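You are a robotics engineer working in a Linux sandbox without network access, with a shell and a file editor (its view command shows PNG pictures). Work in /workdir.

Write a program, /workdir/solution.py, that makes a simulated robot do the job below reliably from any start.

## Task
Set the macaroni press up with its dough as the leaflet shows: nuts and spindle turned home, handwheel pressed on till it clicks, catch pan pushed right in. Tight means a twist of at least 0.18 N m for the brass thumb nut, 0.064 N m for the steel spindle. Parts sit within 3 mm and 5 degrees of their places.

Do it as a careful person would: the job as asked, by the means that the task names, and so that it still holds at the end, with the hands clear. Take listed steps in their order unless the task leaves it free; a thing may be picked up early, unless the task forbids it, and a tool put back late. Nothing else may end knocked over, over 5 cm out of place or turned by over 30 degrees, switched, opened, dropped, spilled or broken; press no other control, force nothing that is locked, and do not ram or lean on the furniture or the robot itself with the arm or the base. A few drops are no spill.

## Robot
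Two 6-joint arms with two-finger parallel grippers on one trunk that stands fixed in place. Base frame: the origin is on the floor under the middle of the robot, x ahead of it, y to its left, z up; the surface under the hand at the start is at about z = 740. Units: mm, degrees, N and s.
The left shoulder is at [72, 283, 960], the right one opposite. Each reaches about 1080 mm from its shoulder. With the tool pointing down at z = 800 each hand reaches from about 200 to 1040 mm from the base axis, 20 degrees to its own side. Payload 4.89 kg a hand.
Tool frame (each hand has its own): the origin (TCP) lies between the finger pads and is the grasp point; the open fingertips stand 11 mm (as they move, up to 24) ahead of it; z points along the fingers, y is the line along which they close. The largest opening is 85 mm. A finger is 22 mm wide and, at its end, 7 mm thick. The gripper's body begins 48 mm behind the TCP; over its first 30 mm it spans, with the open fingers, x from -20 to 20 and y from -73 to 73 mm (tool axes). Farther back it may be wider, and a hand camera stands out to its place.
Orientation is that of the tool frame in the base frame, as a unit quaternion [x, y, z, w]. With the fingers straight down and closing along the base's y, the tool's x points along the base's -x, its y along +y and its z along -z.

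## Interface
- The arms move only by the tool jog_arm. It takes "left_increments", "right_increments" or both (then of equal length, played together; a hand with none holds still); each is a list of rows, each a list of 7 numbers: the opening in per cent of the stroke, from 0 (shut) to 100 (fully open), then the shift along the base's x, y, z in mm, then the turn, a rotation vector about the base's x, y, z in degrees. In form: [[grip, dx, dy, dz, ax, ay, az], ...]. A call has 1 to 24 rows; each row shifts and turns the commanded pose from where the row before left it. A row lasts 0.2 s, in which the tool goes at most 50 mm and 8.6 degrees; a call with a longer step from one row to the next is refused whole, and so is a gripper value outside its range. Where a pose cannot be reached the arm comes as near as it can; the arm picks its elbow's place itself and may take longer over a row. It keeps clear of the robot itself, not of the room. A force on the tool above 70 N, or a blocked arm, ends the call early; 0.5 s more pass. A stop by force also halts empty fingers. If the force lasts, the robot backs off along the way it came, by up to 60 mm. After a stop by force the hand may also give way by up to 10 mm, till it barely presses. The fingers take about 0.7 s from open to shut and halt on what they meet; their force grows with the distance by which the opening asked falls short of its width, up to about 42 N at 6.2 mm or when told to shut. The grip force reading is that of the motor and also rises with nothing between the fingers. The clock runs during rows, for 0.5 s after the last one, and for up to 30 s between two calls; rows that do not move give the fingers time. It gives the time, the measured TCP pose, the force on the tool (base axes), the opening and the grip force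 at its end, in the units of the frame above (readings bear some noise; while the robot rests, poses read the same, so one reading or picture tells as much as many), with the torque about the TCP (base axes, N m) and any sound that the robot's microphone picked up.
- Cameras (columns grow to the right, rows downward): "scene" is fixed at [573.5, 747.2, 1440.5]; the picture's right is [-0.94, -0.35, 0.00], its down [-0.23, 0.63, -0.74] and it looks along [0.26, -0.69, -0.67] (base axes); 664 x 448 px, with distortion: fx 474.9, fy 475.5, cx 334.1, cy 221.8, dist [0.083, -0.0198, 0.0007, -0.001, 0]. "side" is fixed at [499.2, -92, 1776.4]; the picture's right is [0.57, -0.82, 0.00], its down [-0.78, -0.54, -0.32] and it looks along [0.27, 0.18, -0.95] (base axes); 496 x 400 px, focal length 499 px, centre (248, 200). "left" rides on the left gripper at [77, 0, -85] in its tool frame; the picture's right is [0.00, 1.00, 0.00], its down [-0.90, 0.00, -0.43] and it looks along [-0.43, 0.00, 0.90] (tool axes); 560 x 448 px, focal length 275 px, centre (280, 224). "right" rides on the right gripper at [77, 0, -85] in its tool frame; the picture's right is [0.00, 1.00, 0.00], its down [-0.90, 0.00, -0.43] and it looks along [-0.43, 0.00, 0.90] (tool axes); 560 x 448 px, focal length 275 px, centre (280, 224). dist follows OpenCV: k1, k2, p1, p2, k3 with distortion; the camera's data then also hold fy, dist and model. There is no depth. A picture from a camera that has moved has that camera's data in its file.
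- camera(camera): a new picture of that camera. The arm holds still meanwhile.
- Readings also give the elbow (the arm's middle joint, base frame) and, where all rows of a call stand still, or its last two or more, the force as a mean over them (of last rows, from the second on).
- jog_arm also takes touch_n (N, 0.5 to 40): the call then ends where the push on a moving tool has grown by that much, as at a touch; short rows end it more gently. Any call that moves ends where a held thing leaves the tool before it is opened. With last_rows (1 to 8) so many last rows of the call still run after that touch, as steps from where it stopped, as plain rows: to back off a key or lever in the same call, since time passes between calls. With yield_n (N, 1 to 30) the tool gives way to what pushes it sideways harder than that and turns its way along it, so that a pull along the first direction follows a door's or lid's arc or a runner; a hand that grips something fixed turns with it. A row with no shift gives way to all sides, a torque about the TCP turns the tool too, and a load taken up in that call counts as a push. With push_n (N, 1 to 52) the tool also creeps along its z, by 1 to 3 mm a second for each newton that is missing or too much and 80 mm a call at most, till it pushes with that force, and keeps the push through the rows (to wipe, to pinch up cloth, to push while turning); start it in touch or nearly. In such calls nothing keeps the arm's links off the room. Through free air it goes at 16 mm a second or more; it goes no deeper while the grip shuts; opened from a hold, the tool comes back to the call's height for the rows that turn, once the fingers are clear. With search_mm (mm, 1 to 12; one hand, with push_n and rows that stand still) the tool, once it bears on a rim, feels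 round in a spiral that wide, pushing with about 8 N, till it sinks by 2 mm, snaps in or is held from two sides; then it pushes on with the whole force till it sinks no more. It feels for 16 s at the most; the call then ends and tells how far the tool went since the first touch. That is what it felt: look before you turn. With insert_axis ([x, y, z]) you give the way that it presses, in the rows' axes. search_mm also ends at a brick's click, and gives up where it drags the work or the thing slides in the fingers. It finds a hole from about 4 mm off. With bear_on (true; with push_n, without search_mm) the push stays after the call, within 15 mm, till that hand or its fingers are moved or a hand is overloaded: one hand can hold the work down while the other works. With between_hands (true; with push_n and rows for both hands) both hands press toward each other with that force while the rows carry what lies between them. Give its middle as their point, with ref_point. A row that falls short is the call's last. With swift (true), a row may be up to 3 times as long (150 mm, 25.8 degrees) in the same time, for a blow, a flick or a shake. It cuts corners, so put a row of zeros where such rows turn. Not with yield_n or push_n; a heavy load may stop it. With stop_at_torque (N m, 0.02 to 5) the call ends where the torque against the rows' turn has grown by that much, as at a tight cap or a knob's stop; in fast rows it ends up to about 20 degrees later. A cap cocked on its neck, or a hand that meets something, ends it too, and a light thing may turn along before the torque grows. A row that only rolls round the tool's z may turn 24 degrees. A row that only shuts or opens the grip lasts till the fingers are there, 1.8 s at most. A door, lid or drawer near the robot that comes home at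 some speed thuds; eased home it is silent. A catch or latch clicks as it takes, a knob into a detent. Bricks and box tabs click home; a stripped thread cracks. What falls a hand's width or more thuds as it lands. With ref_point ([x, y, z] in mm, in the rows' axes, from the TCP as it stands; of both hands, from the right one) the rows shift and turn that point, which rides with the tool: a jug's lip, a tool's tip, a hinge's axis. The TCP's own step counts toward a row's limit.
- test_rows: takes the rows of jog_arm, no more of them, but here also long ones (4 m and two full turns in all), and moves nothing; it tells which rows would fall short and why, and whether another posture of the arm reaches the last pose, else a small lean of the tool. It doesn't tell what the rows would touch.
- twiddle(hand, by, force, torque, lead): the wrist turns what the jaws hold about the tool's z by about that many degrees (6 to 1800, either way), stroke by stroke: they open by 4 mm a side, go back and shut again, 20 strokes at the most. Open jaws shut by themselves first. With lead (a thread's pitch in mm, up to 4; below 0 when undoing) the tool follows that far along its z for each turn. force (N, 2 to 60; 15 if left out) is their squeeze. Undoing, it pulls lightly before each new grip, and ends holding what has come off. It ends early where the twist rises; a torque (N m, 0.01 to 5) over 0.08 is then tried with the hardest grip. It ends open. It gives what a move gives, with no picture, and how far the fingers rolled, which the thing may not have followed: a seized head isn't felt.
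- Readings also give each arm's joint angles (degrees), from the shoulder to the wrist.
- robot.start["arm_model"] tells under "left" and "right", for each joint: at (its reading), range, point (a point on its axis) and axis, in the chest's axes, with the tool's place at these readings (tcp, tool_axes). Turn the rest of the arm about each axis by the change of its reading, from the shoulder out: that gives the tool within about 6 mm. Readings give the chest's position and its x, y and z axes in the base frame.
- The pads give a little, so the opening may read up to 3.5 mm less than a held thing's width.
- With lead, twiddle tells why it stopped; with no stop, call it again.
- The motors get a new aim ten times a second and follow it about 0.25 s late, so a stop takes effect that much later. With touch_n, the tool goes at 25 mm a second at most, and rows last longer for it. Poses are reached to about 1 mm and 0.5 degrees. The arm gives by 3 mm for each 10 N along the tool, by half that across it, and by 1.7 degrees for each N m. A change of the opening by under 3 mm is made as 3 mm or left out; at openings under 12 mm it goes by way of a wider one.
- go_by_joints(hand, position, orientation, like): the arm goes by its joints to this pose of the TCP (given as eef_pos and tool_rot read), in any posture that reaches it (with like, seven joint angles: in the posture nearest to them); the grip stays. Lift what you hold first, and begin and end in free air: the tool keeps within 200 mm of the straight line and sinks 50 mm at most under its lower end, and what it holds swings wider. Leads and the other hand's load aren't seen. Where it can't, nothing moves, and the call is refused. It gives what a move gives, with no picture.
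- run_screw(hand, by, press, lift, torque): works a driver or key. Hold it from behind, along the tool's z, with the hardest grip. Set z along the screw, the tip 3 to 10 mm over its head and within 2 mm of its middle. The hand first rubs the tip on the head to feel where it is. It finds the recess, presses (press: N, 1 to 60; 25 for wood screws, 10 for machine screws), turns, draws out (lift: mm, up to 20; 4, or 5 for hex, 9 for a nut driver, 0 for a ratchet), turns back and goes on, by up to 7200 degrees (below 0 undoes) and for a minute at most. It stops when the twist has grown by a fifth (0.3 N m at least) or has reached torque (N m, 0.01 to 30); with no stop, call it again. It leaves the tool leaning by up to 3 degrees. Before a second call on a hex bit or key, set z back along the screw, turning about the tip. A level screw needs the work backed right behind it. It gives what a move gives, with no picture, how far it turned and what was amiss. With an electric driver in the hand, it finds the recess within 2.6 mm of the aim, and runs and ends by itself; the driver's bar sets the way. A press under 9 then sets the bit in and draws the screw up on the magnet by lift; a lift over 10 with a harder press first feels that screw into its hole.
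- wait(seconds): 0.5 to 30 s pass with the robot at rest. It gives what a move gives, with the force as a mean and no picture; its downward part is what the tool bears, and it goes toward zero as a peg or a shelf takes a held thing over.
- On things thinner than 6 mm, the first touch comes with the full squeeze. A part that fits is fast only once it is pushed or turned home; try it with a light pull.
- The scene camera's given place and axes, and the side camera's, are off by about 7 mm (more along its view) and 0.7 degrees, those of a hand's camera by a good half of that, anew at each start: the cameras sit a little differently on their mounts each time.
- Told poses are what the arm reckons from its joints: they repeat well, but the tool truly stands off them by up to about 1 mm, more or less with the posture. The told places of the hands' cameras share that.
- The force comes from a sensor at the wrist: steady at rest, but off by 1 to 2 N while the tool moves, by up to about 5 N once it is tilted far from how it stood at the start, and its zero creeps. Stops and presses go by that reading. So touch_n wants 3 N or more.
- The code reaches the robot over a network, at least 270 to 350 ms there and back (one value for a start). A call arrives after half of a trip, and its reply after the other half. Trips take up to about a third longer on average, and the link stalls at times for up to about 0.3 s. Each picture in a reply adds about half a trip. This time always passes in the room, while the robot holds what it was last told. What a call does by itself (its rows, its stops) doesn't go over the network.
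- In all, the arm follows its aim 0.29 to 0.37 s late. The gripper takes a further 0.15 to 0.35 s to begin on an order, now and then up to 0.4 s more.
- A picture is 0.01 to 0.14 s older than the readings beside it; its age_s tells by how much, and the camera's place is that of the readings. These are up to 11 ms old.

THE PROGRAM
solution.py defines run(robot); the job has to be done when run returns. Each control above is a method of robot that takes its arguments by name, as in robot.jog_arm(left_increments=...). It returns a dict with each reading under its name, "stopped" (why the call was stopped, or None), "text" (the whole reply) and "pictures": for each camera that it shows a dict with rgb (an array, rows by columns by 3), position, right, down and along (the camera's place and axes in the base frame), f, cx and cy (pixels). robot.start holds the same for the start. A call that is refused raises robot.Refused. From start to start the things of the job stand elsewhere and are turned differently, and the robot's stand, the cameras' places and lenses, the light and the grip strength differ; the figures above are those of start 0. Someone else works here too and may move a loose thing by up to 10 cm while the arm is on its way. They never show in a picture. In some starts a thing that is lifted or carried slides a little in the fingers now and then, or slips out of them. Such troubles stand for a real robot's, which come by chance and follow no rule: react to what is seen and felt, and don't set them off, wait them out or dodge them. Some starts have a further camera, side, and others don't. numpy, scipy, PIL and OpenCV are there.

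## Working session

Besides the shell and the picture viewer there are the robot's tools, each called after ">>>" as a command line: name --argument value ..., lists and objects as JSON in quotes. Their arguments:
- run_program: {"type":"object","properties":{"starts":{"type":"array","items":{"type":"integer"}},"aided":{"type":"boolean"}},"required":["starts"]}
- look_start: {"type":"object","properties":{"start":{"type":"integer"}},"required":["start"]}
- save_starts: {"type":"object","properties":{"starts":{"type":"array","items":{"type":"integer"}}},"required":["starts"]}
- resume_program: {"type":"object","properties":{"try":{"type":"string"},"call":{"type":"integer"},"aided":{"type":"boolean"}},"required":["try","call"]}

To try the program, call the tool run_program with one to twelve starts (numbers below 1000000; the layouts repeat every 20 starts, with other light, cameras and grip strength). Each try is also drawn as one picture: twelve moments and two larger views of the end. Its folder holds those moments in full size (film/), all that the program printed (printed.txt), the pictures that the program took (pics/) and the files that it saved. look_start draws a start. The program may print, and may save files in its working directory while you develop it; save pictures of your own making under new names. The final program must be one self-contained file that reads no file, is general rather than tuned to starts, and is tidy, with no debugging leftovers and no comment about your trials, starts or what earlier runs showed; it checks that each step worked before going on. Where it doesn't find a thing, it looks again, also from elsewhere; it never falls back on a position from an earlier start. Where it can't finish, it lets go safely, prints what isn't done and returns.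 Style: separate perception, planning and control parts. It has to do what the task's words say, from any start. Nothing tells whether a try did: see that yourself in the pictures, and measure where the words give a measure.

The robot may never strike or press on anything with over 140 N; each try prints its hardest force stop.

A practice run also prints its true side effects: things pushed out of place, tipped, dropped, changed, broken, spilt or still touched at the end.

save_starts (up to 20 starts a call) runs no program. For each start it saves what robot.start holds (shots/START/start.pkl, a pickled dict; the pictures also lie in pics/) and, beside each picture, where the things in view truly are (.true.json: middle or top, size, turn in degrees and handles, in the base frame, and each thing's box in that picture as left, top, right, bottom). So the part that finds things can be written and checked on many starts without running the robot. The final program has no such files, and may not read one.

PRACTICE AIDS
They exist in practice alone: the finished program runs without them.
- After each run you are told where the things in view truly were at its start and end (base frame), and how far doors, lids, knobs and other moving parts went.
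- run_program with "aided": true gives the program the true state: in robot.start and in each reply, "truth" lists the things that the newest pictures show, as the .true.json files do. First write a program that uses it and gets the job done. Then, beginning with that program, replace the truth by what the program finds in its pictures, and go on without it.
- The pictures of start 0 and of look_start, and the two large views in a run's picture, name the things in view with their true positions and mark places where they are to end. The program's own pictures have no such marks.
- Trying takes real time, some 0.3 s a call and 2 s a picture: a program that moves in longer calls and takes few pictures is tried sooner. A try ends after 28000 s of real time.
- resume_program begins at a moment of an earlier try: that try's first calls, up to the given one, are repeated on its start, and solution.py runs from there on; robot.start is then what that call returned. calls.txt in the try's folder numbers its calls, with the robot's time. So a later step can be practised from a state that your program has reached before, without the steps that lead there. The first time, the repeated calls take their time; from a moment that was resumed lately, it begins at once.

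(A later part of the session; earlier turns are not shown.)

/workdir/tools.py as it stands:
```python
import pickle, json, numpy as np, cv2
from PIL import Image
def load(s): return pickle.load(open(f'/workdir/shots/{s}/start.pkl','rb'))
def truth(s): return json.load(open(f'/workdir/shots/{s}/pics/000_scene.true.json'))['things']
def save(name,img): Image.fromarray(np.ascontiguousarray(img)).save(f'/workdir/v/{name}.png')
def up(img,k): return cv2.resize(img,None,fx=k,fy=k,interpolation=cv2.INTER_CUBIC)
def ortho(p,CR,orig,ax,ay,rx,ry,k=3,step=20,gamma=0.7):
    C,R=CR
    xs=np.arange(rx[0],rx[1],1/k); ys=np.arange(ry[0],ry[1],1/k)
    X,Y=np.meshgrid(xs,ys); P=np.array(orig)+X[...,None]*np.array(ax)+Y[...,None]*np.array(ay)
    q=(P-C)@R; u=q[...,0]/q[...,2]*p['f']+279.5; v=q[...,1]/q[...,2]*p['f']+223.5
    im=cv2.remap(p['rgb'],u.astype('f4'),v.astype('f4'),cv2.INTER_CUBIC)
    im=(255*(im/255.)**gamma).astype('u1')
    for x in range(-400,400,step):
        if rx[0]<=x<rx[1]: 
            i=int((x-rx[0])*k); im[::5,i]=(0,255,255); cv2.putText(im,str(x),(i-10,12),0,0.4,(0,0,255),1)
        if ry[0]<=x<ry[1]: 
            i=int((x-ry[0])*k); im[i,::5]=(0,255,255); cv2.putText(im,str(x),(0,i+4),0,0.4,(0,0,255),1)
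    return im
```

```bash
cd /workdir && ls && cat src/a_geometry.py
```

```text
cal.pkl
cal4_left.npy
cal4_right.npy
calib_off.py
collect.py
common.py
dev.py
ds.py
explore1.py
explore2.py
explore3.py
explore4.py
explore5.py
explore6.py
explore7.py
lib0.py
pics
poses.pkl
runs
shots
solution.py
src
start0
t1.py
t10.py
t11.py
t12.py
t13.py
t2.py
t3.py
t4.py
t5.py
t6.py
t7.py
t8.py
t9.py
tools.py
v
"""Sets up the macaroni press as its leaflet shows.

The file has four parts: geometry (shapes of the things and of the hand), perception (model edges
fitted to the hand cameras' pictures), planning (choice of grasps that touch nothing else) and
control (arm moves and the steps of the job). Units: mm, degrees, N; poses are in the base frame.
"""
from dataclasses import dataclass, field
from functools import cached_property

import cv2
import numpy as np
from scipy.spatial.transform import Rotation

# ======================================================================================
# Geometry
# ======================================================================================

TABLE = 740.0
UP = np.array([0.0, 0.0, 1.0])


def unit(v):
    v = np.asarray(v, float)
    return v / np.maximum(np.linalg.norm(v, axis=-1, keepdims=True), 1e-9)


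def turn(vector):
    """Rotation matrix of a rotation vector in degrees."""
    return Rotation.from_rotvec(np.asarray(vector, float), degrees=True).as_matrix()


def turn_between(start, end):
    """Rotation vector, in degrees, that takes one orientation into another."""
    return Rotation.from_matrix(end @ start.T).as_rotvec(degrees=True)


def wrap(angle, period=360.0):
    return (angle + period / 2) % period - period / 2


def pointing_down(yaw=0.0, lean=0.0):
    """Tool orientation. At yaw 0 the camera is on the robot's side; lean > 0 swings the body over it."""
    return turn(UP * yaw) @ turn([0, -lean, 0]) @ np.diag([-1.0, 1.0, -1.0])


@dataclass
class Pose:
    p: np.ndarray
    R: np.ndarray = field(default_factory=lambda: np.eye(3))

    def __post_init__(self):
        self.p = np.array(self.p, float)

    def __call__(self, points):
        return np.asarray(points, float) @ self.R.T + self.p

    def __matmul__(self, other):
        return Pose(self(other.p), self.R @ other.R)

    def inverse(self):
        return Pose(-self.R.T @ self.p, self.R.T)

    def shifted(self, by):
        return Pose(self.p + by, self.R)

    @property
    def axis(self):
        return self.R[:, 2]

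    @property
    def yaw(self):
        return np.degrees(np.arctan2(self.R[1, 0], self.R[0, 0]))

    @property
    def tilt(self):
        return np.degrees(np.arccos(np.clip(self.R[2, 2], -1, 1)))


class Shape:
    """A body of boxes and round pieces along its z axis, with the edges that show in pictures."""

    def __init__(self, spacing=3.0):
        self.spacing = spacing
        self.boxes, self.rounds, self.outlines = [], [], []
        self.points, self.tangents = np.zeros((0, 3)), np.zeros((0, 3))
        self.tags = np.zeros(0, int)

    def _add(self, points, tangents):
        self.points = np.vstack([self.points, points])
        self.tangents = np.vstack([self.tangents, np.broadcast_to(tangents, points.shape)])
        self.tags = np.r_[self.tags, np.full(len(points), self.tags.max(initial=-1) + 1)]
        return self

    def _stations(self, length):
        count = max(2, int(length / self.spacing))
        return ((np.arange(count) + 0.5) / count)[:, None]

    def line(self, start, end):
        start, end = np.array(start, float), np.array(end, float)
        return self._add(start + self._stations(np.linalg.norm(end - start)) * (end - start), unit(end - start))

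    def polygon(self, corners, z):
        for start, end in zip(corners, np.roll(corners, -1, axis=0)):
            self.line([*start, z], [*end, z])
        return self

    def rectangle(self, x, y, z):
        return self.polygon([(x[0], y[0]), (x[1], y[0]), (x[1], y[1]), (x[0], y[1])], z)

    def circle(self, radius, z, at=(0, 0)):
        angle = 2 * np.pi * self._stations(max(2 * np.pi * radius, 12 * self.spacing))[:, 0]
        cos, sin, zero = np.cos(angle), np.sin(angle), 0 * angle
        return self._add(np.c_[at[0] + radius * cos, at[1] + radius * sin, zero + z], np.c_[-sin, cos, zero])

    def box(self, x, y, z):
        self.boxes.append(np.array([x, y, z], float).T)
        return self

    def round(self, radius, z, at=(0, 0), top_radius=None, rims=(1,), outline=True):
        radii = (radius, radius if top_radius is None else top_radius)
        self.rounds.append((np.array(at, float), radii, z))
        if outline:
            self.outlines.append(self.rounds[-1])
        for end in rims:
            self.circle(radii[end], z[end], at)
        return self

    def lowest(self, R):
        """Height of the body's lowest point over its origin, in an orientation."""
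        down = R[2]
        boxes = [np.minimum(low * down, high * down).sum() for low, high in self.boxes]
        rounds = [np.r_[at, h] @ down - r * np.hypot(*down[:2]) for at, radii, z in self.rounds for r, h in zip(radii, z)]
        return min(boxes + rounds)

    def distance(self, points):
        """Distance of points from the body; below zero inside it."""
        nearest = np.full(len(points), np.inf)
        beyond = [np.abs(points - (low + high) / 2) - (high - low) / 2 for low, high in self.boxes]
        beyond += [np.c_[np.linalg.norm(points[:, :2] - at, axis=1) - max(radii),
                         np.abs(points[:, 2] - np.mean(z)) - (z[1] - z[0]) / 2] for at, radii, z in self.rounds]
        for by in beyond:
            nearest = np.minimum(nearest, np.linalg.norm(np.maximum(by, 0), axis=1) + np.minimum(by.max(1), 0))
        return nearest

    def hides(self, points, eye, margin=-0.3):
        """Which points the body hides from the eye (all in the body's frame)."""
        ray = eye - points
        ray = np.where(np.abs(ray) < 1e-9, 1e-9, ray)
        hidden = np.zeros(len(points), bool)
        for low, high in self.boxes:
            a, b = (low - margin - points) / ray, (high + margin - points) / ray
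            hidden |= np.maximum(np.minimum(a, b).max(1), 0) < np.minimum(np.maximum(a, b).min(1), 1)
        for at, radii, z in self.rounds:
            a, b = (z[0] - margin - points[:, 2]) / ray[:, 2], (z[1] + margin - points[:, 2]) / ray[:, 2]
            enter, leave = np.maximum(np.minimum(a, b), 0), np.minimum(np.maximum(a, b), 1)
            offset, flat = points[:, :2] - at, ray[:, :2]
            nearest = np.clip(-(offset * flat).sum(1) / (flat * flat).sum(1), enter, leave)
            radius = np.interp(points[:, 2] + nearest * ray[:, 2], z, radii)
            hidden |= (enter < leave) & (np.linalg.norm(offset + nearest[:, None] * flat, axis=1) < radius + margin)
        return hidden

    def edges(self, eye):
        """Points and directions of the edges that show from the eye (in the body's frame)."""
        points, tangents, tags = [self.points], [self.tangents], [self.tags]
        for i, (at, radii, z) in enumerate(self.outlines):
            way = eye[:2] - at
            reach = np.interp(eye[2], z, radii) if radii[0] == radii[1] else \
                radii[0] + (radii[1] - radii[0]) * (eye[2] - z[0]) / (z[1] - z[0])
            if np.linalg.norm(way) < abs(reach) + 1:
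                continue
            for spread in np.arccos(reach / np.linalg.norm(way)) * np.array([-1, 1]):
                angle = np.arctan2(way[1], way[0]) + spread
                low, high = (np.r_[at + r * np.array([np.cos(angle), np.sin(angle)]), h] for r, h in zip(radii, z))
                points.append(low + self._stations(z[1] - z[0]) * (high - low))
                tangents.append(np.broadcast_to(unit(high - low), points[-1].shape))
                tags.append(np.full(len(points[-1]), 100 + i))
        points, tangents, tags = np.vstack(points), np.vstack(tangents), np.concatenate(tags)
        seen = ~self.hides(points, eye)
        self.last_tags = tags[seen]
        return points[seen], tangents[seen]


def finger_reach(width):
    """How far the fingertips stand ahead of the TCP at an opening."""
    return np.sqrt(57.09 ** 2 - (width / 2 - 5) ** 2) - 32.54


def finger_hulls(width):
    """Corner sets, in the tool frame, of convex pieces that cover the fingers and their linkage."""
    tip, y = finger_reach(width), width / 2
    pieces = [(11.5, [(y, tip), (y + 8, tip), (y + 15, tip - 38), (y, tip - 38)]),
              (14.5, [(y - 2, tip - 37), (y + 15, tip - 37), (y + 21, tip - 56), (y - 2, tip - 50)]),
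              (20.0, [(y - 2, tip - 38), (y + 12, tip - 44), (19, -90), (6, -80)]),
              (14.0, [(y + 8, tip - 44), (y + 21, tip - 52), (0.13 * width + 62, -72), (0.13 * width + 62, -95),
                      (30, -100)])]
    return [np.array([(x * half, side * across, z) for x in (-1, 1) for across, z in corners])
            for half, corners in pieces for side in (-1, 1)]


def pad_edges():
    """Edges of the fully open finger pads, in the tool frame."""
    shape = Shape(2.5)
    for y in (-1, 1):
        shape.line((11, y * 44.3, -25), (11, y * 44.3, 5)).line((11, y * 49.5, -25), (11, y * 49.5, -3))
        shape.line((11, y * 44.8, -27), (11, y * 49, -27)).line((-6, y * 42.8, 10.4), (6, y * 42.8, 10.4))
        shape.line((-10.85, y * 42.8, -25), (-10.85, y * 42.8, 5))
    return shape


POST = 64.0


def stand_shape():
    """Origin on the table under the press's axis, x along the posts, the apron toward -y."""
    shape = Shape(4)
    for x, y, z in (((-94.4, 94.4), (-99.4, 59.5), (0, 13.4)), ((-82, 82), (-40.1, 40.1), (56, 66.2))):
        shape.box(x, y, z).rectangle(x, y, z[1])
    shape.circle(39.8, 70).circle(27.4, 70).circle(20.4, 66.3)
    for side in (-1, 1):
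        shape.box(sorted((side * 50, side * 76)), (-36, 36), (14, 56))
        shape.round(7.8, (66, 168), at=(side * POST, 0)).round(3.95, (168, 194.6), at=(side * POST, 0))
    return shape


def bridge_shape():
    x, y = (-79.9, 79.9), (-14.8, 14.8)
    shape = Shape(3).box(x, y, (0, 14)).rectangle(x, y, 14.2).rectangle(x, y, 0.5).circle(6.2, 14)
    return shape.circle(4.2, 14, (POST, 0)).circle(4.2, 14, (-POST, 0))


def spindle_shape():
    corners = [turn(UP * angle)[:2, 1] * 12 for angle in range(0, 360, 60)]
    shape = Shape(1.5).round(10.5, (61.3, 75.8), rims=(), outline=False).polygon(corners, 75.8).polygon(corners, 61.3)
    for corner in corners:
        shape.line([*corner, 61.3], [*corner, 75.8])
    return shape.round(5, (75.8, 86.7)).round(5, (0, 61.3), rims=())


def pan_shape():
    """Origin under the middle of the tray, the handle toward -y."""
    shape = Shape(2.5).box((-34.7, 34.7), (-34.7, 34.7), (0, 19)).box((-7.8, 7.8), (-69.8, -34.7), (7.8, 17.8))
    for side in (turn(UP * angle) for angle in range(0, 360, 90)):
        shape.line(side @ [-29, 34.7, 18.8], side @ [29, 34.7, 18.8])
    for z in (7.8, 17.8):
        shape.line([-7.8, -37, z], [-7.8, -68, z]).line([7.8, -37, z], [7.8, -68, z])
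        shape.line([-6, -69.8, z], [6, -69.8, z])
    return shape


def leaflet_shape():
    """The leaning sheet, with the origin on its lower edge below the red panel and z off its face."""
    return Shape(5).box((-364, 56), (0, 328), (-60, 0)).rectangle((-40.5, 40.5), (15, 81), 0).line(
        (-150, 0, 0), (56, 0, 0))


def ring(radius, z, count=8):
    return np.array([turn(UP * 360 * i / count) @ [radius, 0, z] for i in range(count)])


def lattice(xs, ys, zs):
    return np.stack(np.meshgrid(xs, ys, zs, indexing="ij"), -1).reshape(-1, 3).astype(float)


def turned(period, step, base=np.eye(3)):
    return [turn(UP * yaw) @ base for yaw in np.arange(0, period, step)]


def tipped(*angles):
    """Orientations of a round part that leans by these angles, to any side."""
    return [R for angle in angles for R in turned(360, 45 if angle < 30 else 20, turn([0, angle, 0]))]


@dataclass(eq=False)
class Part:
    name: str
    shape: Shape
    patches: list  # (colour, points that show it), the most telling first
    rests: list  # the orientations in which it is looked for first
    fallen: list = ()  # and those in which it may lie after a fall
    period: float = 0  # turn about its axis after which it looks the same; 0 for a round part
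    height: float = 0
    width: float = 0  # between the pads
    grip: tuple = (0, 0, 0)  # where the fingertips end


UPRIGHT = [np.eye(3)]
ON_EDGE = turn([90, 0, 0])
PADS = pad_edges()
STAND = Part("stand", stand_shape(),
             [("red", lattice([-85, -30, 30, 85], [-90, -60, 52], [13])), ("red", lattice([-45, 45], [-30, 30], [66]))],
             turned(360, 6), period=360)
LEAFLET = Part("leaflet", leaflet_shape(),
               [("red", lattice([-33, -15, 15, 33], [22, 35, 74], [0])), ("plain", lattice([-48, 48], [8, 48, 72], [0]))],
               turned(360, 8, turn([55, 0, 0])), period=360)
DIE = Part("die", Shape(2).round(26.2, (0.2, 15.1), rims=(0, 1)), [("brass", ring(21, 11))],
           UPRIGHT + tipped(20), tipped(45, 90), height=16, width=53, grip=(0, 0, 6))
BARREL = Part("barrel", Shape(2).round(29.7, (1, 75.3), rims=(0, 1)).circle(26.8, 75.3), [("shade", ring(17, 75))],
              UPRIGHT + tipped(10), tipped(90), height=75, width=60, grip=(0, 0, 50))
DOUGH = Part("dough", Shape(2).round(23.1, (2, 27.5), top_radius=24, rims=(0,)).round(24, (27.5, 52.6), top_radius=23.1),
             [("dough", np.r_[ring(16, 9, 5), ring(16, 46, 5)])],
             UPRIGHT + tipped(15) + turned(180, 15, ON_EDGE), height=55, width=47, grip=(0, 0, 43))
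PLUNGER = Part("plunger", Shape(2).round(25.9, (2, 17), rims=(0, 1)).round(11.7, (17, 28.4)),
               [("white", np.r_[ring(20, 14), ring(6, 26, 3)])],
               UPRIGHT + tipped(20), tipped(45, 90, 150, 180), height=29, width=24, grip=(0, 0, 18.5))
BRIDGE = Part("bridge", bridge_shape(), [("red", lattice([-74, -45, -20, 20, 45, 74], [-7, 7], [11]))],
              turned(180, 5), turned(180, 5, ON_EDGE), period=180, height=14, width=30, grip=(0, 0, 2.5))
NUT = Part("nut", Shape(1.5).round(13.6, (6, 16), rims=(0, 1)).circle(3.8, 16).round(8, (0, 6), rims=(0,)),
           [("brass", ring(9.5, 12))], UPRIGHT + tipped(25, 50), tipped(90, 180), height=16, width=28, grip=(0, 0, 5))
SPINDLE = Part("spindle", spindle_shape(), [("steel", np.r_[ring(7, 76, 6), [[0, 0, 86]]])],
               turned(60, 15), tipped(84), period=60, height=87, width=21, grip=(0, 0, 60))
HANDWHEEL = Part("handwheel", Shape(2).round(27.6, (17.5, 23.6), rims=(0, 1)).round(12, (0, 17.5), rims=(0,)),
                 [("black", np.r_[ring(21, 21), ring(8, 21, 3)])],
                 UPRIGHT + tipped(25, 45), tipped(90, 180), height=26, width=56, grip=(0, 0, 11))
PAN = Part("pan", pan_shape(),
           [("black", lattice([-3, 3], [-44, -53, -62], [15])), ("steel", lattice([-18, 0, 18], [-18, 0, 18], [8]))],
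           turned(360, 8), period=360, height=20, width=16, grip=(0, -54, 5))
```

```bash
cd /workdir && cat src/b_perception.py && cat dev.py ds.py t12.py
```

```text
# ======================================================================================
# Perception
# ======================================================================================

NOMINAL_MOUNT = Pose([77.1, 0.0, -85.15], turn([0, -25.52, 0]) @ turn([0, 0, 90]))

# Ranges of log(green), log(red / green) and log(green / blue), each less that of the table.
COLOURS = dict(
    table=((-0.9, 0.2), (-0.06, 0.09), (-0.1, 0.12)),
    wood=((-0.9, 0.15), (0.09, 0.35), (0.2, 0.6)),
    plain=((-0.9, 0.5), (-0.1, 0.2), (-0.2, 0.25)),
    white=((-0.2, 0.5), (-0.12, 0.05), (-0.2, 0.02)),
    dough=((-0.35, 0.3), (-0.06, 0.115), (0.13, 0.6)),
    brass=((-1.6, 0.4), (-0.15, 0.8), (0.68, 3)),
    red=((-3, 0), (0.5, 2), (-0.2, 0.55)),
    black=((-3, -0.7), (-0.2, 0.3), (-0.3, 0.2)),
    shade=((-4, -0.55), (-0.1, 0.5), (-0.2, 0.7)),
    steel=((-1.1, -0.12), (-0.1, 0.3), (-0.15, 0.24)))


class Camera:
    """A hand camera: where it sits on the tool, as far as that is known."""

    def __init__(self):
        self.mount = NOMINAL_MOUNT


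def told_tool_pose(picture):
    axes = np.column_stack([picture["right"], picture["down"], picture["along"]])
    return Pose(picture["position"], Rotation.from_matrix(axes).as_matrix()) @ NOMINAL_MOUNT.inverse()


class View:
    """A picture with the tool pose that it was taken from."""

    def __init__(self, picture, camera, width):
        self.camera = camera
        self.tool = told_tool_pose(picture)
        self.f, self.centre = picture["f"], np.array([picture["cx"], picture["cy"]]) - 0.5
        self.rgb = picture["rgb"]
        self.image = cv2.GaussianBlur(self.rgb.astype(np.float32), (0, 0), 0.6)
        self.free = self._unhidden_by_hand(width)
        self._colours = {}

    @property
    def eye(self):
        return self.tool @ self.camera.mount

    def _unhidden_by_hand(self, width):
        hand = np.zeros(self.rgb.shape[:2], np.uint8)
        for corners in finger_hulls(width):
            ahead = self.camera.mount.inverse()(corners)
            pixels = ahead[:, :2] / np.maximum(ahead[:, 2:], 5) * self.f + self.centre
            cv2.fillConvexPoly(hand, cv2.convexHull(pixels.astype(np.int32)), 1)
        hand[-55:] = hand[0] = hand[:, 0] = hand[:, -1] = 1
        return cv2.dilate(hand, np.ones((9, 9), np.uint8)) == 0

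    @cached_property
    def _tones(self):
        red, green, blue = np.log(self.image + 8).transpose(2, 0, 1)
        tones = np.stack([green, red - green, green - blue], -1)
        pale = self.free & (green > 4.35) & (red > blue) & (tones[..., 1] < 0.22) & (tones[..., 2] < 0.33)
        return tones - np.median(tones[pale if pale.any() else self.free], axis=0)

    def colour(self, name):
        """How well each pixel has a colour, from 0 to 1."""
        if name not in self._colours:
            low, high = np.array(COLOURS[name]).T
            inside = np.minimum(self._tones - low, high - self._tones) / [0.12, 0.04, 0.04]
            self._colours[name] = np.clip(0.5 + inside, 0, 1).prod(2).astype(np.float32)
        return self._colours[name]

    @cached_property
    def grain(self):
        """Cosine and sine of twice the direction across the nearby edge, fading where there is none."""
        du, dv = (cv2.Sobel(self.image, cv2.CV_32F, *order, scale=1 / 8) for order in ((1, 0), (0, 1)))
        uu, vv, uv = (cv2.GaussianBlur(product.sum(2), (0, 0), 1.3) for product in (du * du, dv * dv, du * dv))
        return np.stack([uu - vv, 2 * uv], -1) / (uu + vv + 40)[..., None]

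    def hint(self, name):
        """Where a thing of this colour may be: the colour close by and an edge not far off."""
        edge = cv2.dilate((np.linalg.norm(self.grain, axis=2) > 0.5) * self.free.view(np.uint8), np.ones((61, 61)))
        return cv2.dilate(self.colour(name) * self.free, np.ones((9, 9))) * edge

    def project(self, points):
        ahead = self.eye.inverse()(points)
        return ahead[..., :2] / np.maximum(ahead[..., 2:], 1) * self.f + self.centre

    def shows(self, pixels):
        size = np.array(self.free.shape[::-1])
        index = np.clip(np.rint(pixels), 0, size - 1).astype(int)
        return self.free[index[..., 1], index[..., 0]]

    def sample(self, pixels, image=None):
        """Interpolated values at a two-dimensional array of pixels."""
        return np.concatenate([cv2.remap(self.image if image is None else image, rows.astype(np.float32), None,
                                         cv2.INTER_LINEAR, borderMode=cv2.BORDER_REPLICATE)
                               for rows in np.array_split(pixels, 1 + len(pixels) // 30000)])

    def on_plane(self, pixels, z):
        """Where the rays through pixels meet a level plane."""
        eye = self.eye
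        pixels = np.asarray(pixels, float)
        rays = np.concatenate([(pixels - self.centre) / self.f, np.ones_like(pixels[..., :1])], -1) @ eye.R.T
        return eye.p + rays * (z - eye.p[2]) / np.minimum(rays[..., 2:], -1e-3)


def expected_edges(view, shape, pose, covers=()):
    """Edge points of a placed shape that a view should show, their pixels and the edges' normals there."""
    eye = view.eye.p
    points, tangents = shape.edges(pose.inverse()(eye))
    points, tangents = pose(points), tangents @ pose.R.T
    pixels = view.project(points)
    seen = view.shows(pixels) | (shape is PADS)
    for cover, at in covers:
        seen &= ~cover.hides(at.inverse()(points), at.inverse()(eye), margin=1.0)
    along = unit(view.project(points + 0.5 * tangents) - pixels)
    shape.last_tags = shape.last_tags[seen]
    return points[seen], pixels[seen], np.c_[-along[:, 1], along[:, 0]][seen]


def nearest_edges(view, pixels, normals, reach):
    """Looks along each normal for the picture's edge; gives its offset in pixels and how clear it is."""
    if not len(pixels):
        return np.zeros(0), np.zeros(0)
    steps = np.arange(-np.ceil(reach) - 2, np.ceil(reach) + 2.1, 0.5)
    line = pixels[:, None] + steps[None, :, None] * normals[:, None]
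    aside = np.c_[normals[:, 1], -normals[:, 0]][:, None]
    profile = sum(view.sample(line + shift * aside) for shift in (-1, 0, 1)) / 3
    slope = np.linalg.norm(profile[:, 2:] - profile[:, :-2], axis=2)
    before, here, after, steps = slope[:, :-2], slope[:, 1:-1], slope[:, 2:], steps[2:-2]
    merit = np.sqrt(here) * np.exp(-(steps / reach) ** 2) * (here >= before) * (here > after)
    rows, best = np.arange(len(pixels)), merit.argmax(1)
    before, here, after = before[rows, best], here[rows, best], after[rows, best]
    offset = steps[best] + 0.25 * (before - after) / np.minimum(before - 2 * here + after, -1e-6)
    clear = np.where(merit[rows, best] > 0, here ** 2 / (here ** 2 + 8.0 ** 2), 0)
    return np.where(clear > 0, offset, 0), clear


def edge_equations(view, shape, pose, reach, covers=()):
    """One row an edge point: how it moves with the pose (6), with the mount (6), its offset and its clarity."""
    points, pixels, normals = expected_edges(view, shape, pose, covers)
    eye = view.eye
    ahead = eye.inverse()(points)
    pull = np.c_[normals, -(normals * ahead[:, :2]).sum(1) / ahead[:, 2]] * view.f / ahead[:, 2:] @ eye.R.T
    by_pose = np.c_[pull, np.cross(points - pose.p, pull)] * (shape is not PADS)
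    by_mount = -np.c_[pull @ view.tool.R, np.cross(points - eye.p, pull) @ view.tool.R]
    return np.column_stack([by_pose, by_mount, *nearest_edges(view, pixels, normals, reach)])


def robust_step(equations, reach, strayed, slack):
    """Least-squares step that ignores stray edges and is drawn back to the first guess."""
    jacobian, offset, clear = equations[:, :len(slack)], equations[:, -2], equations[:, -1]
    stiffness, step = 1 / slack ** 2, np.zeros(len(slack))
    for scale in (0.6 * reach, 0.4 * reach, 0.3 * reach):
        weight = clear / (1 + ((offset - jacobian @ step) / scale) ** 2) / max(1, reach / 2) ** 2
        step = np.linalg.solve(jacobian.T * weight @ jacobian + np.diag(stiffness),
                               jacobian.T @ (weight * offset) - stiffness * strayed)
    return step


def six(shift, degrees):
    return np.r_[np.broadcast_to(shift, 3), np.radians(np.broadcast_to(degrees, 3))]


def gap(start, end):
    return six(end.p - start.p, turn_between(start.R, end.R))


def stepped(pose, step):
    return Pose(pose.p + step[:3], turn(np.degrees(step[3:])) @ pose.R)


def fit(views, shape, guess, slack, reaches=(6, 4, 3, 2, 2, 1.5, 1.5), covers=()):
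    """Moves a shape until its edges lie on those of the pictures; gives the pose and the share of edges found."""
    pose, support = guess, 0.0
    for reach in reaches:
        equations = np.vstack([edge_equations(view, shape, pose, reach, covers) for view in views])
        if len(equations) < 8:
            return guess, 0.0
        support = np.mean(equations[:, -1] * np.exp(-equations[:, -2] ** 2 / 2))
        pose = stepped(pose, robust_step(equations, reach, gap(guess, pose), slack))
    return pose, support


def calibrate(camera, views, guess, covers=()):
    """Fits the camera's mount and the stand's pose to views of the stand taken with open fingers."""
    pose, slack = guess, np.r_[six([10, 10, 0.3], [0.02, 0.02, 5]), six(2, 0.15)]
    for i, reach in enumerate((12, 10, 8, 6, 4, 3, 2, 4, 3, 2, 1.5, 1.5)):
        equations = [edge_equations(view, STAND.shape, pose, reach, covers) for view in views]
        if i > 6:
            equations += [edge_equations(view, PADS, view.tool, reach) for view in views]
        step = robust_step(np.vstack(equations), reach,
                           np.r_[gap(guess, pose), gap(NOMINAL_MOUNT, camera.mount)], slack)
        pose, camera.mount = stepped(pose, step[:6]), stepped(camera.mount, step[6:])
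    return fit(views, STAND.shape, pose, slack[:6], (1.5,), covers)


@dataclass
class Sighting:
    part: Part
    pose: Pose
    score: float

    @property
    def middle(self):
        return self.pose([0, 0, self.part.height / 2])


def seen_mean(views, points, value):
    """Mean of value(view, pixels) over the points of each row and the views that show them."""
    total = count = 0
    for view in views:
        pixels = view.project(points)
        seen = view.shows(pixels)
        total, count = total + (value(view, pixels) * seen).sum(1), count + seen.sum(1)
    return total / np.maximum(count, 0.8 * points.shape[1])


def has_colour(views, points, name):
    return seen_mean(views, points, lambda view, pixels: view.sample(pixels, view.colour(name)))


def colour_match(views, part, origins, R):
    return np.min([has_colour(views, origins[:, None] + points @ R.T, name) for name, points in part.patches], axis=0)


def edge_match(views, part, origins, R, count):
    """Rough agreement of the part's upper edges with the pictures, for many places at once."""
    points, tangents = part.shape.edges(R[2] * 1e4 + 1)
    chosen = np.linspace(0, len(points) - 1, count).astype(int)
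    points, tangents = origins[:, None] + points[chosen] @ R.T, tangents[chosen] @ R.T

    def agreement(view, pixels):
        du, dv = unit(view.project(points + tangents) - pixels).transpose(2, 0, 1)
        grain = view.sample(pixels, view.grain)
        return grain[..., 0] * (dv * dv - du * du) - grain[..., 1] * 2 * du * dv

    return seen_mean(views, points, agreement)


def likely_poses(views, part, cells, rests, count):
    """The best poses of a part that rests with its most telling patch over one of the cells."""
    name, patch = part.patches[0]
    hints = [(view, view.hint(name)) for view in views]
    found, hinted = [], {}
    for R in rests:
        anchor = R @ patch.mean(0)
        lift = 0 if part is LEAFLET else -part.shape.lowest(R)
        height = round(lift + anchor[2])
        if height not in hinted:
            above = cells[:, None] + UP * height
            hinted[height] = cells[np.max([view.sample(view.project(above), hint)[:, 0] for view, hint in hints], 0) > 0.5]
        origins = hinted[height] + [-anchor[0], -anchor[1], lift]
        if not len(origins):
            continue
        colour = np.sqrt(colour_match(views, part, origins, R))
        best = np.flatnonzero(colour > 0.55)
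        for samples, keep in ((11, 400), (40, 40)):
            score = colour[best] * edge_match(views, part, origins[best], R, samples) if len(best) else np.zeros(0)
            best, score = best[np.argsort(-score)[:keep]], np.sort(score)[::-1]
        found += [Sighting(part, Pose(origin, R), value) for origin, value in zip(origins[best], score)]
    kept = []
    for sighting in sorted(found, key=lambda s: -s.score):
        rivals = [other for other in kept if np.linalg.norm(other.middle - sighting.middle) < 20]
        if len(rivals) < 3 and not any(np.allclose(other.pose.R, sighting.pose.R) for other in rivals):
            kept.append(sighting)
            if len(kept) == count:
                break
    return [sighting.pose for sighting in kept]


def refine(views, part, guess, slack, reaches=(5, 4, 3, 2, 2, 1.5, 1.5), covers=()):
    pose, support = fit(views, part.shape, guess, slack, reaches, covers)
    return Sighting(part, pose, support * np.sqrt(colour_match(views, part, pose.p[None], pose.R)[0]))


def search(views, part, cells, rests=None, count=6):
    """Sightings of a part over the cells, one for each place, the best first."""
    slack = six([6, 6, 0.3], [0.02, 0.02, 5]) if part in (STAND, LEAFLET) else six(4, 8)
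    sightings = [refine(views, part, guess, slack) for guess in likely_poses(views, part, cells, rests or part.rests, count)]
    kept = []
    for sighting in sorted(sightings, key=lambda s: -s.score):
        if all(np.linalg.norm(other.middle - sighting.middle) > 20 for other in kept):
            kept.append(sighting)
    return kept
import glob
for f in sorted(glob.glob('/workdir/src/[a-z]_*.py')): exec(compile(open(f).read(),f,'exec'))
from ds import *
np.set_printoptions(precision=2,suppress=True,linewidth=170)
def tru(d,n,key='start'):
    return [t for t in d[key]['truth'] if t['name'].endswith(n)]
def stand_true(d):
    t=tru(d,'stand')[0]; R=turn(UP*t['yaw']); return Pose(np.r_[t['centre'][:2],TABLE]+20*R[:,1],R)
def draw(view,items,k=3,crop=None,pad=15,size=None):
    im=up(view.rgb,k).copy(); allp=[]
    for shape,pose in items:
        P,px,n=expected_edges(view,shape,pose); allp.append(px)
        for q in px: cv2.circle(im,tuple(((q+0.5)*k*4-2).astype(int)),3,(0,255,255),-1,cv2.LINE_AA,2)
    if size:
        a=np.vstack(allp); c=(a.min(0)+a.max(0))/2*k if len(a) else np.array([280,224])*k
        return cv2.getRectSubPix(im,(size,size),tuple(map(float,c)))
    return im
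CAL=pickle.load(open('/workdir/cal.pkl','rb'))
def camera_of(s,side):
    c=Camera(); c.mount=Pose(*CAL[s,side][:2]); return c
def stand_of(s,side): return Pose(*CAL[s,side][2:])
SIDE=dict(die='left',barrel='left',dough='left',plunger='left',pan='left',bridge='right',nut0='right',nut1='right',spindle='right',handwheel='right')
def true_of(d,n,key='start'):
    t=tru(d,n.rstrip('01'),key); return t[int(n[-1])] if n.startswith('nut') else t[0]
import pickle, glob, numpy as np, cv2
from tools import save, up
RUNS={int(p.split('start')[1]):p for p in sorted(glob.glob('/workdir/runs/01[0-9]_start*')) if glob.glob(p+'/ex.pkl')}
def ld(s): return pickle.load(open(RUNS[s]+'/ex.pkl','rb'))
def sheet(ims,cols):
    ims=list(ims)
    while len(ims)%cols: ims.append(np.zeros_like(ims[0]))
    return np.vstack([np.hstack(ims[i:i+cols]) for i in range(0,len(ims),cols)])
from dev import *
import time,sys
from collections import defaultdict
PO=pickle.load(open('poses.pkl','rb')); TM=defaultdict(float)
P=dict(die=DIE,barrel=BARREL,dough=DOUGH,plunger=PLUNGER,pan=PAN,bridge=BRIDGE,nut0=NUT,nut1=NUT,spindle=SPINDLE,handwheel=HANDWHEEL)
for s in RUNS:
    d=ld(s); T=stand_true(d); line=f'{s:2d} '
    for side,sg in (('left',1),('right',-1)):
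        V=[View(d[f'{side}:survey{i}'],camera_of(s,side),85) for i in range(3)]; st=stand_of(s,side); ob=[(STAND.shape,st)]
        if side=='left':
            t=time.time(); r=search(V,LEAFLET,lattice(np.arange(700,1100,5),np.arange(-300,400,5),[TABLE])); TM['leaf']+=time.time()-t
            L=r[0]; tl=tru(d,'leaflet'); 
            line+=f"leaf {L.score:.2f}/{r[1].score if len(r)>1 else 0:.2f} "
            if tl: R=turn(UP*tl[0]['yaw']); line+=str(R.T@(L.pose.p-tl[0]['centre'])*[1,1,0])+'%.1f '%(L.pose.yaw-tl[0]['yaw'])
        ob.append((LEAFLET.shape,L.pose)); line+='\n   '
        cells=lattice(np.arange(400,950,3),T.p[1]+sg*np.arange(0,560,3),[740,749])
        for sh,po in ob: cells=cells[sh.distance(po.inverse()(cells*[1,1,0]+UP*750))>5]
        for n,part in P.items():
            if SIDE[n]!=side or n=='nut1': continue
            t=time.time(); r=search(V,part,cells,count=12 if n=='nut0' else 9); TM[n]+=time.time()-t
            for m in ([n] if n!='nut0' else ['nut0','nut1']):
                tp=Sighting(part,Pose(*PO[s,m][:2]),0); e=[np.linalg.norm(x.middle-tp.middle) for x in r]; i=int(np.argmin(e))
                an=np.degrees(np.arccos(min(1,abs(r[i].pose.axis@tp.pose.axis))))
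                k=2 if n=='nut0' else 1
                line+=f"{m[:4]}{'' if i<k and e[i]<6 else '!!!'} {r[i].score:.2f}/{r[k].score if len(r)>k else 0:.2f} e{e[i]:.1f} a{an:.0f} | "
    print(line)
print({k:round(v/len(RUNS),1) for k,v in TM.items()})
```

```bash
cd /workdir && cat lib0.py && cat collect.py | head -120 && wc -l explore*.py
```

```text
import numpy as np, pickle
from scipy.spatial.transform import Rotation as Rot
CAM=np.array([77.,0,-85])
def down(yaw=0,pitch=0,roll=0):
    # yaw about base z; pitch>0 tips fingers forward (away from camera side)
    R0=np.array([[-1,0,0],[0,1,0],[0,0,-1.]])
    return Rot.from_euler('z',yaw,degrees=True).as_matrix()@Rot.from_euler('y',-pitch,degrees=True).as_matrix()@Rot.from_euler('x',roll,degrees=True).as_matrix()@R0
class Arm:
    def __init__(s,robot,side,shared):
        s.r=robot; s.side=side; s.sh=shared; s.grip=100
    @property
    def last(s): return s.sh['last']
    @property
    def p(s): return np.array(s.last[s.side+'_eef_pos'],float)
    @property
    def R(s): return Rot.from_quat(s.last[s.side+'_tool_rot']).as_matrix()
    @property
    def F(s): return np.array(s.last[s.side+'_contact_force'],float)
    @property
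    def w(s): return s.last[s.side+'_gripper_width']
    def jog(s,rows,**k):
        r=s.r.jog_arm(**{s.side+'_increments':[[float(x) for x in row] for row in rows]},**k); s.sh['last']=r; return r
    def move(s,p,R=None,grip=None,step=45,**k):
        if grip is not None: s.grip=grip
        R=s.R if R is None else R
        d=np.array(p,float)-s.p; rv=Rot.from_matrix(R@s.R.T).as_rotvec(degrees=True)
        n=int(max(1,np.ceil(np.linalg.norm(d)/step),np.ceil(np.linalg.norm(rv)/8)))
        rows=[[s.grip,*(d/n),*(rv/n)]]*n
        for i in range(0,n,24): r=s.jog(rows[i:i+24],**k)
        return r
    def shot(s):
        r=s.r.camera(camera=s.side); return r
def brief(a,r,tag=''):
    extra={k:v for k,v in r.items() if not k.startswith(('left_','right_','chest','left joints','right joints')) and k not in('text','truth','pictures','time_s')}
    print(f"{tag:14s} t={r.get('time_s')} p={a.p} F={a.F} M={r[a.side+'_moment']} w={a.w} ff={r[a.side+'_finger_force']}",extra)
def tip(w): return 10.5+np.sqrt(57.09**2-(w/2-5)**2)-43.04
def tr(r,n): return [t for t in r['truth'] if t['name'].endswith(n)]
def trs(r,n): return [(t['centre'],t['yaw'],t['tilt']) for t in tr(r,n)]
import time
class Timed:
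    def __init__(s,r): s.r=r; s.start=r.start; s.log=[]
    def __getattr__(s,n):
        f=getattr(s.r,n)
        if n=='Refused': return f
        def g(**k):
            t=time.time(); r=f(**k); s.log.append((n,time.time()-t)); return r
        return g
    def report(s):
        for n in set(x[0] for x in s.log):
            v=[x[1] for x in s.log if x[0]==n]; print(n,len(v),'real',round(sum(v),1))
def run(robot):
    setup(robot); rng=np.random.default_rng(int(robot.start['left_eef_pos'][0]*10))
    def glide(a,p,R):
        d=np.array(p,float)-a.p; rv=Rot.from_matrix(R@a.R.T).as_rotvec(degrees=True)
        pure=False
        n=int(max(2,np.ceil(np.linalg.norm(d)/45)+1,np.ceil(np.linalg.norm(rv)/8.3)+1))
        w=np.ones(n); w[-1]=0.3; w/=w.sum()
        rows=[[a.grip,*(d*k),*(rv*k)] for k in w]
        for i in range(0,n,24): r=a.jog(rows[i:i+24])
        if r['stopped']: print(r['stopped'])
    def snap(a,name):
        c=a.shot(); out[a.side+':'+name]=dict(c['pictures'][a.side],p=a.p,R=a.R,side=a.side,w=a.w,truth=c['truth'])
    for a,sg in ((L,1),(Rr,-1)):
        for i,(x,y,z) in enumerate(((540,300,1030),(730,330,1020),(690,170,1030))):
            glide(a,[x,O[1]*0+sg*y+T['stand']['centre'][1],z],down()); snap(a,'survey%d'%i)
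        for i,(yw,z,pitch) in enumerate(((-60,1000,0),(0,1030,-12),(60,1000,0))):
            R=down(yw*sg,pitch); p=np.r_[O,z]+R[:,0]*[1,1,0]*(-30 if pitch==0 else -70)
            glide(a,p,R); snap(a,'stand%d'%i)
        names=['die','barrel','dough','plunger','pan'] if sg>0 else ['bridge','nut0','nut1','spindle','handwheel']
        first=True
        for n in names:
            t=NUTS[int(n[3])] if n.startswith('nut') else T[n]
            c=np.array(t['centre'])+np.r_[rng.uniform(-6,6,2),0]
            z={'barrel':915,'spindle':925,'bridge':900}.get(n,880)
            if first: glide(a,[c[0],O[1]+sg*230,1000],down()); first=False
            near=np.hypot(*(c[:2]-O))<215
            if near: z=max(z,905)
            glide(a,[*a.p[:2],max(a.p[2],960)],down()); glide(a,[c[0]+10,c[1],960],down())
            glide(a,[c[0]+10,c[1],z],down()); snap(a,n+'_a')
            glide(a,[c[0]+60,c[1]+sg*65,z],down()); snap(a,n+'_b')
        glide(a,[*a.p[:2],1000],down()); glide(a,[520,O[1]+sg*380,1020],down())
    out['start']=robot.start
    pickle.dump(out,open('ex.pkl','wb'))
   22 explore1.py
   39 explore2.py
   24 explore3.py
   41 explore4.py
   13 explore5.py
   24 explore6.py
   38 explore7.py
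  201 total
```

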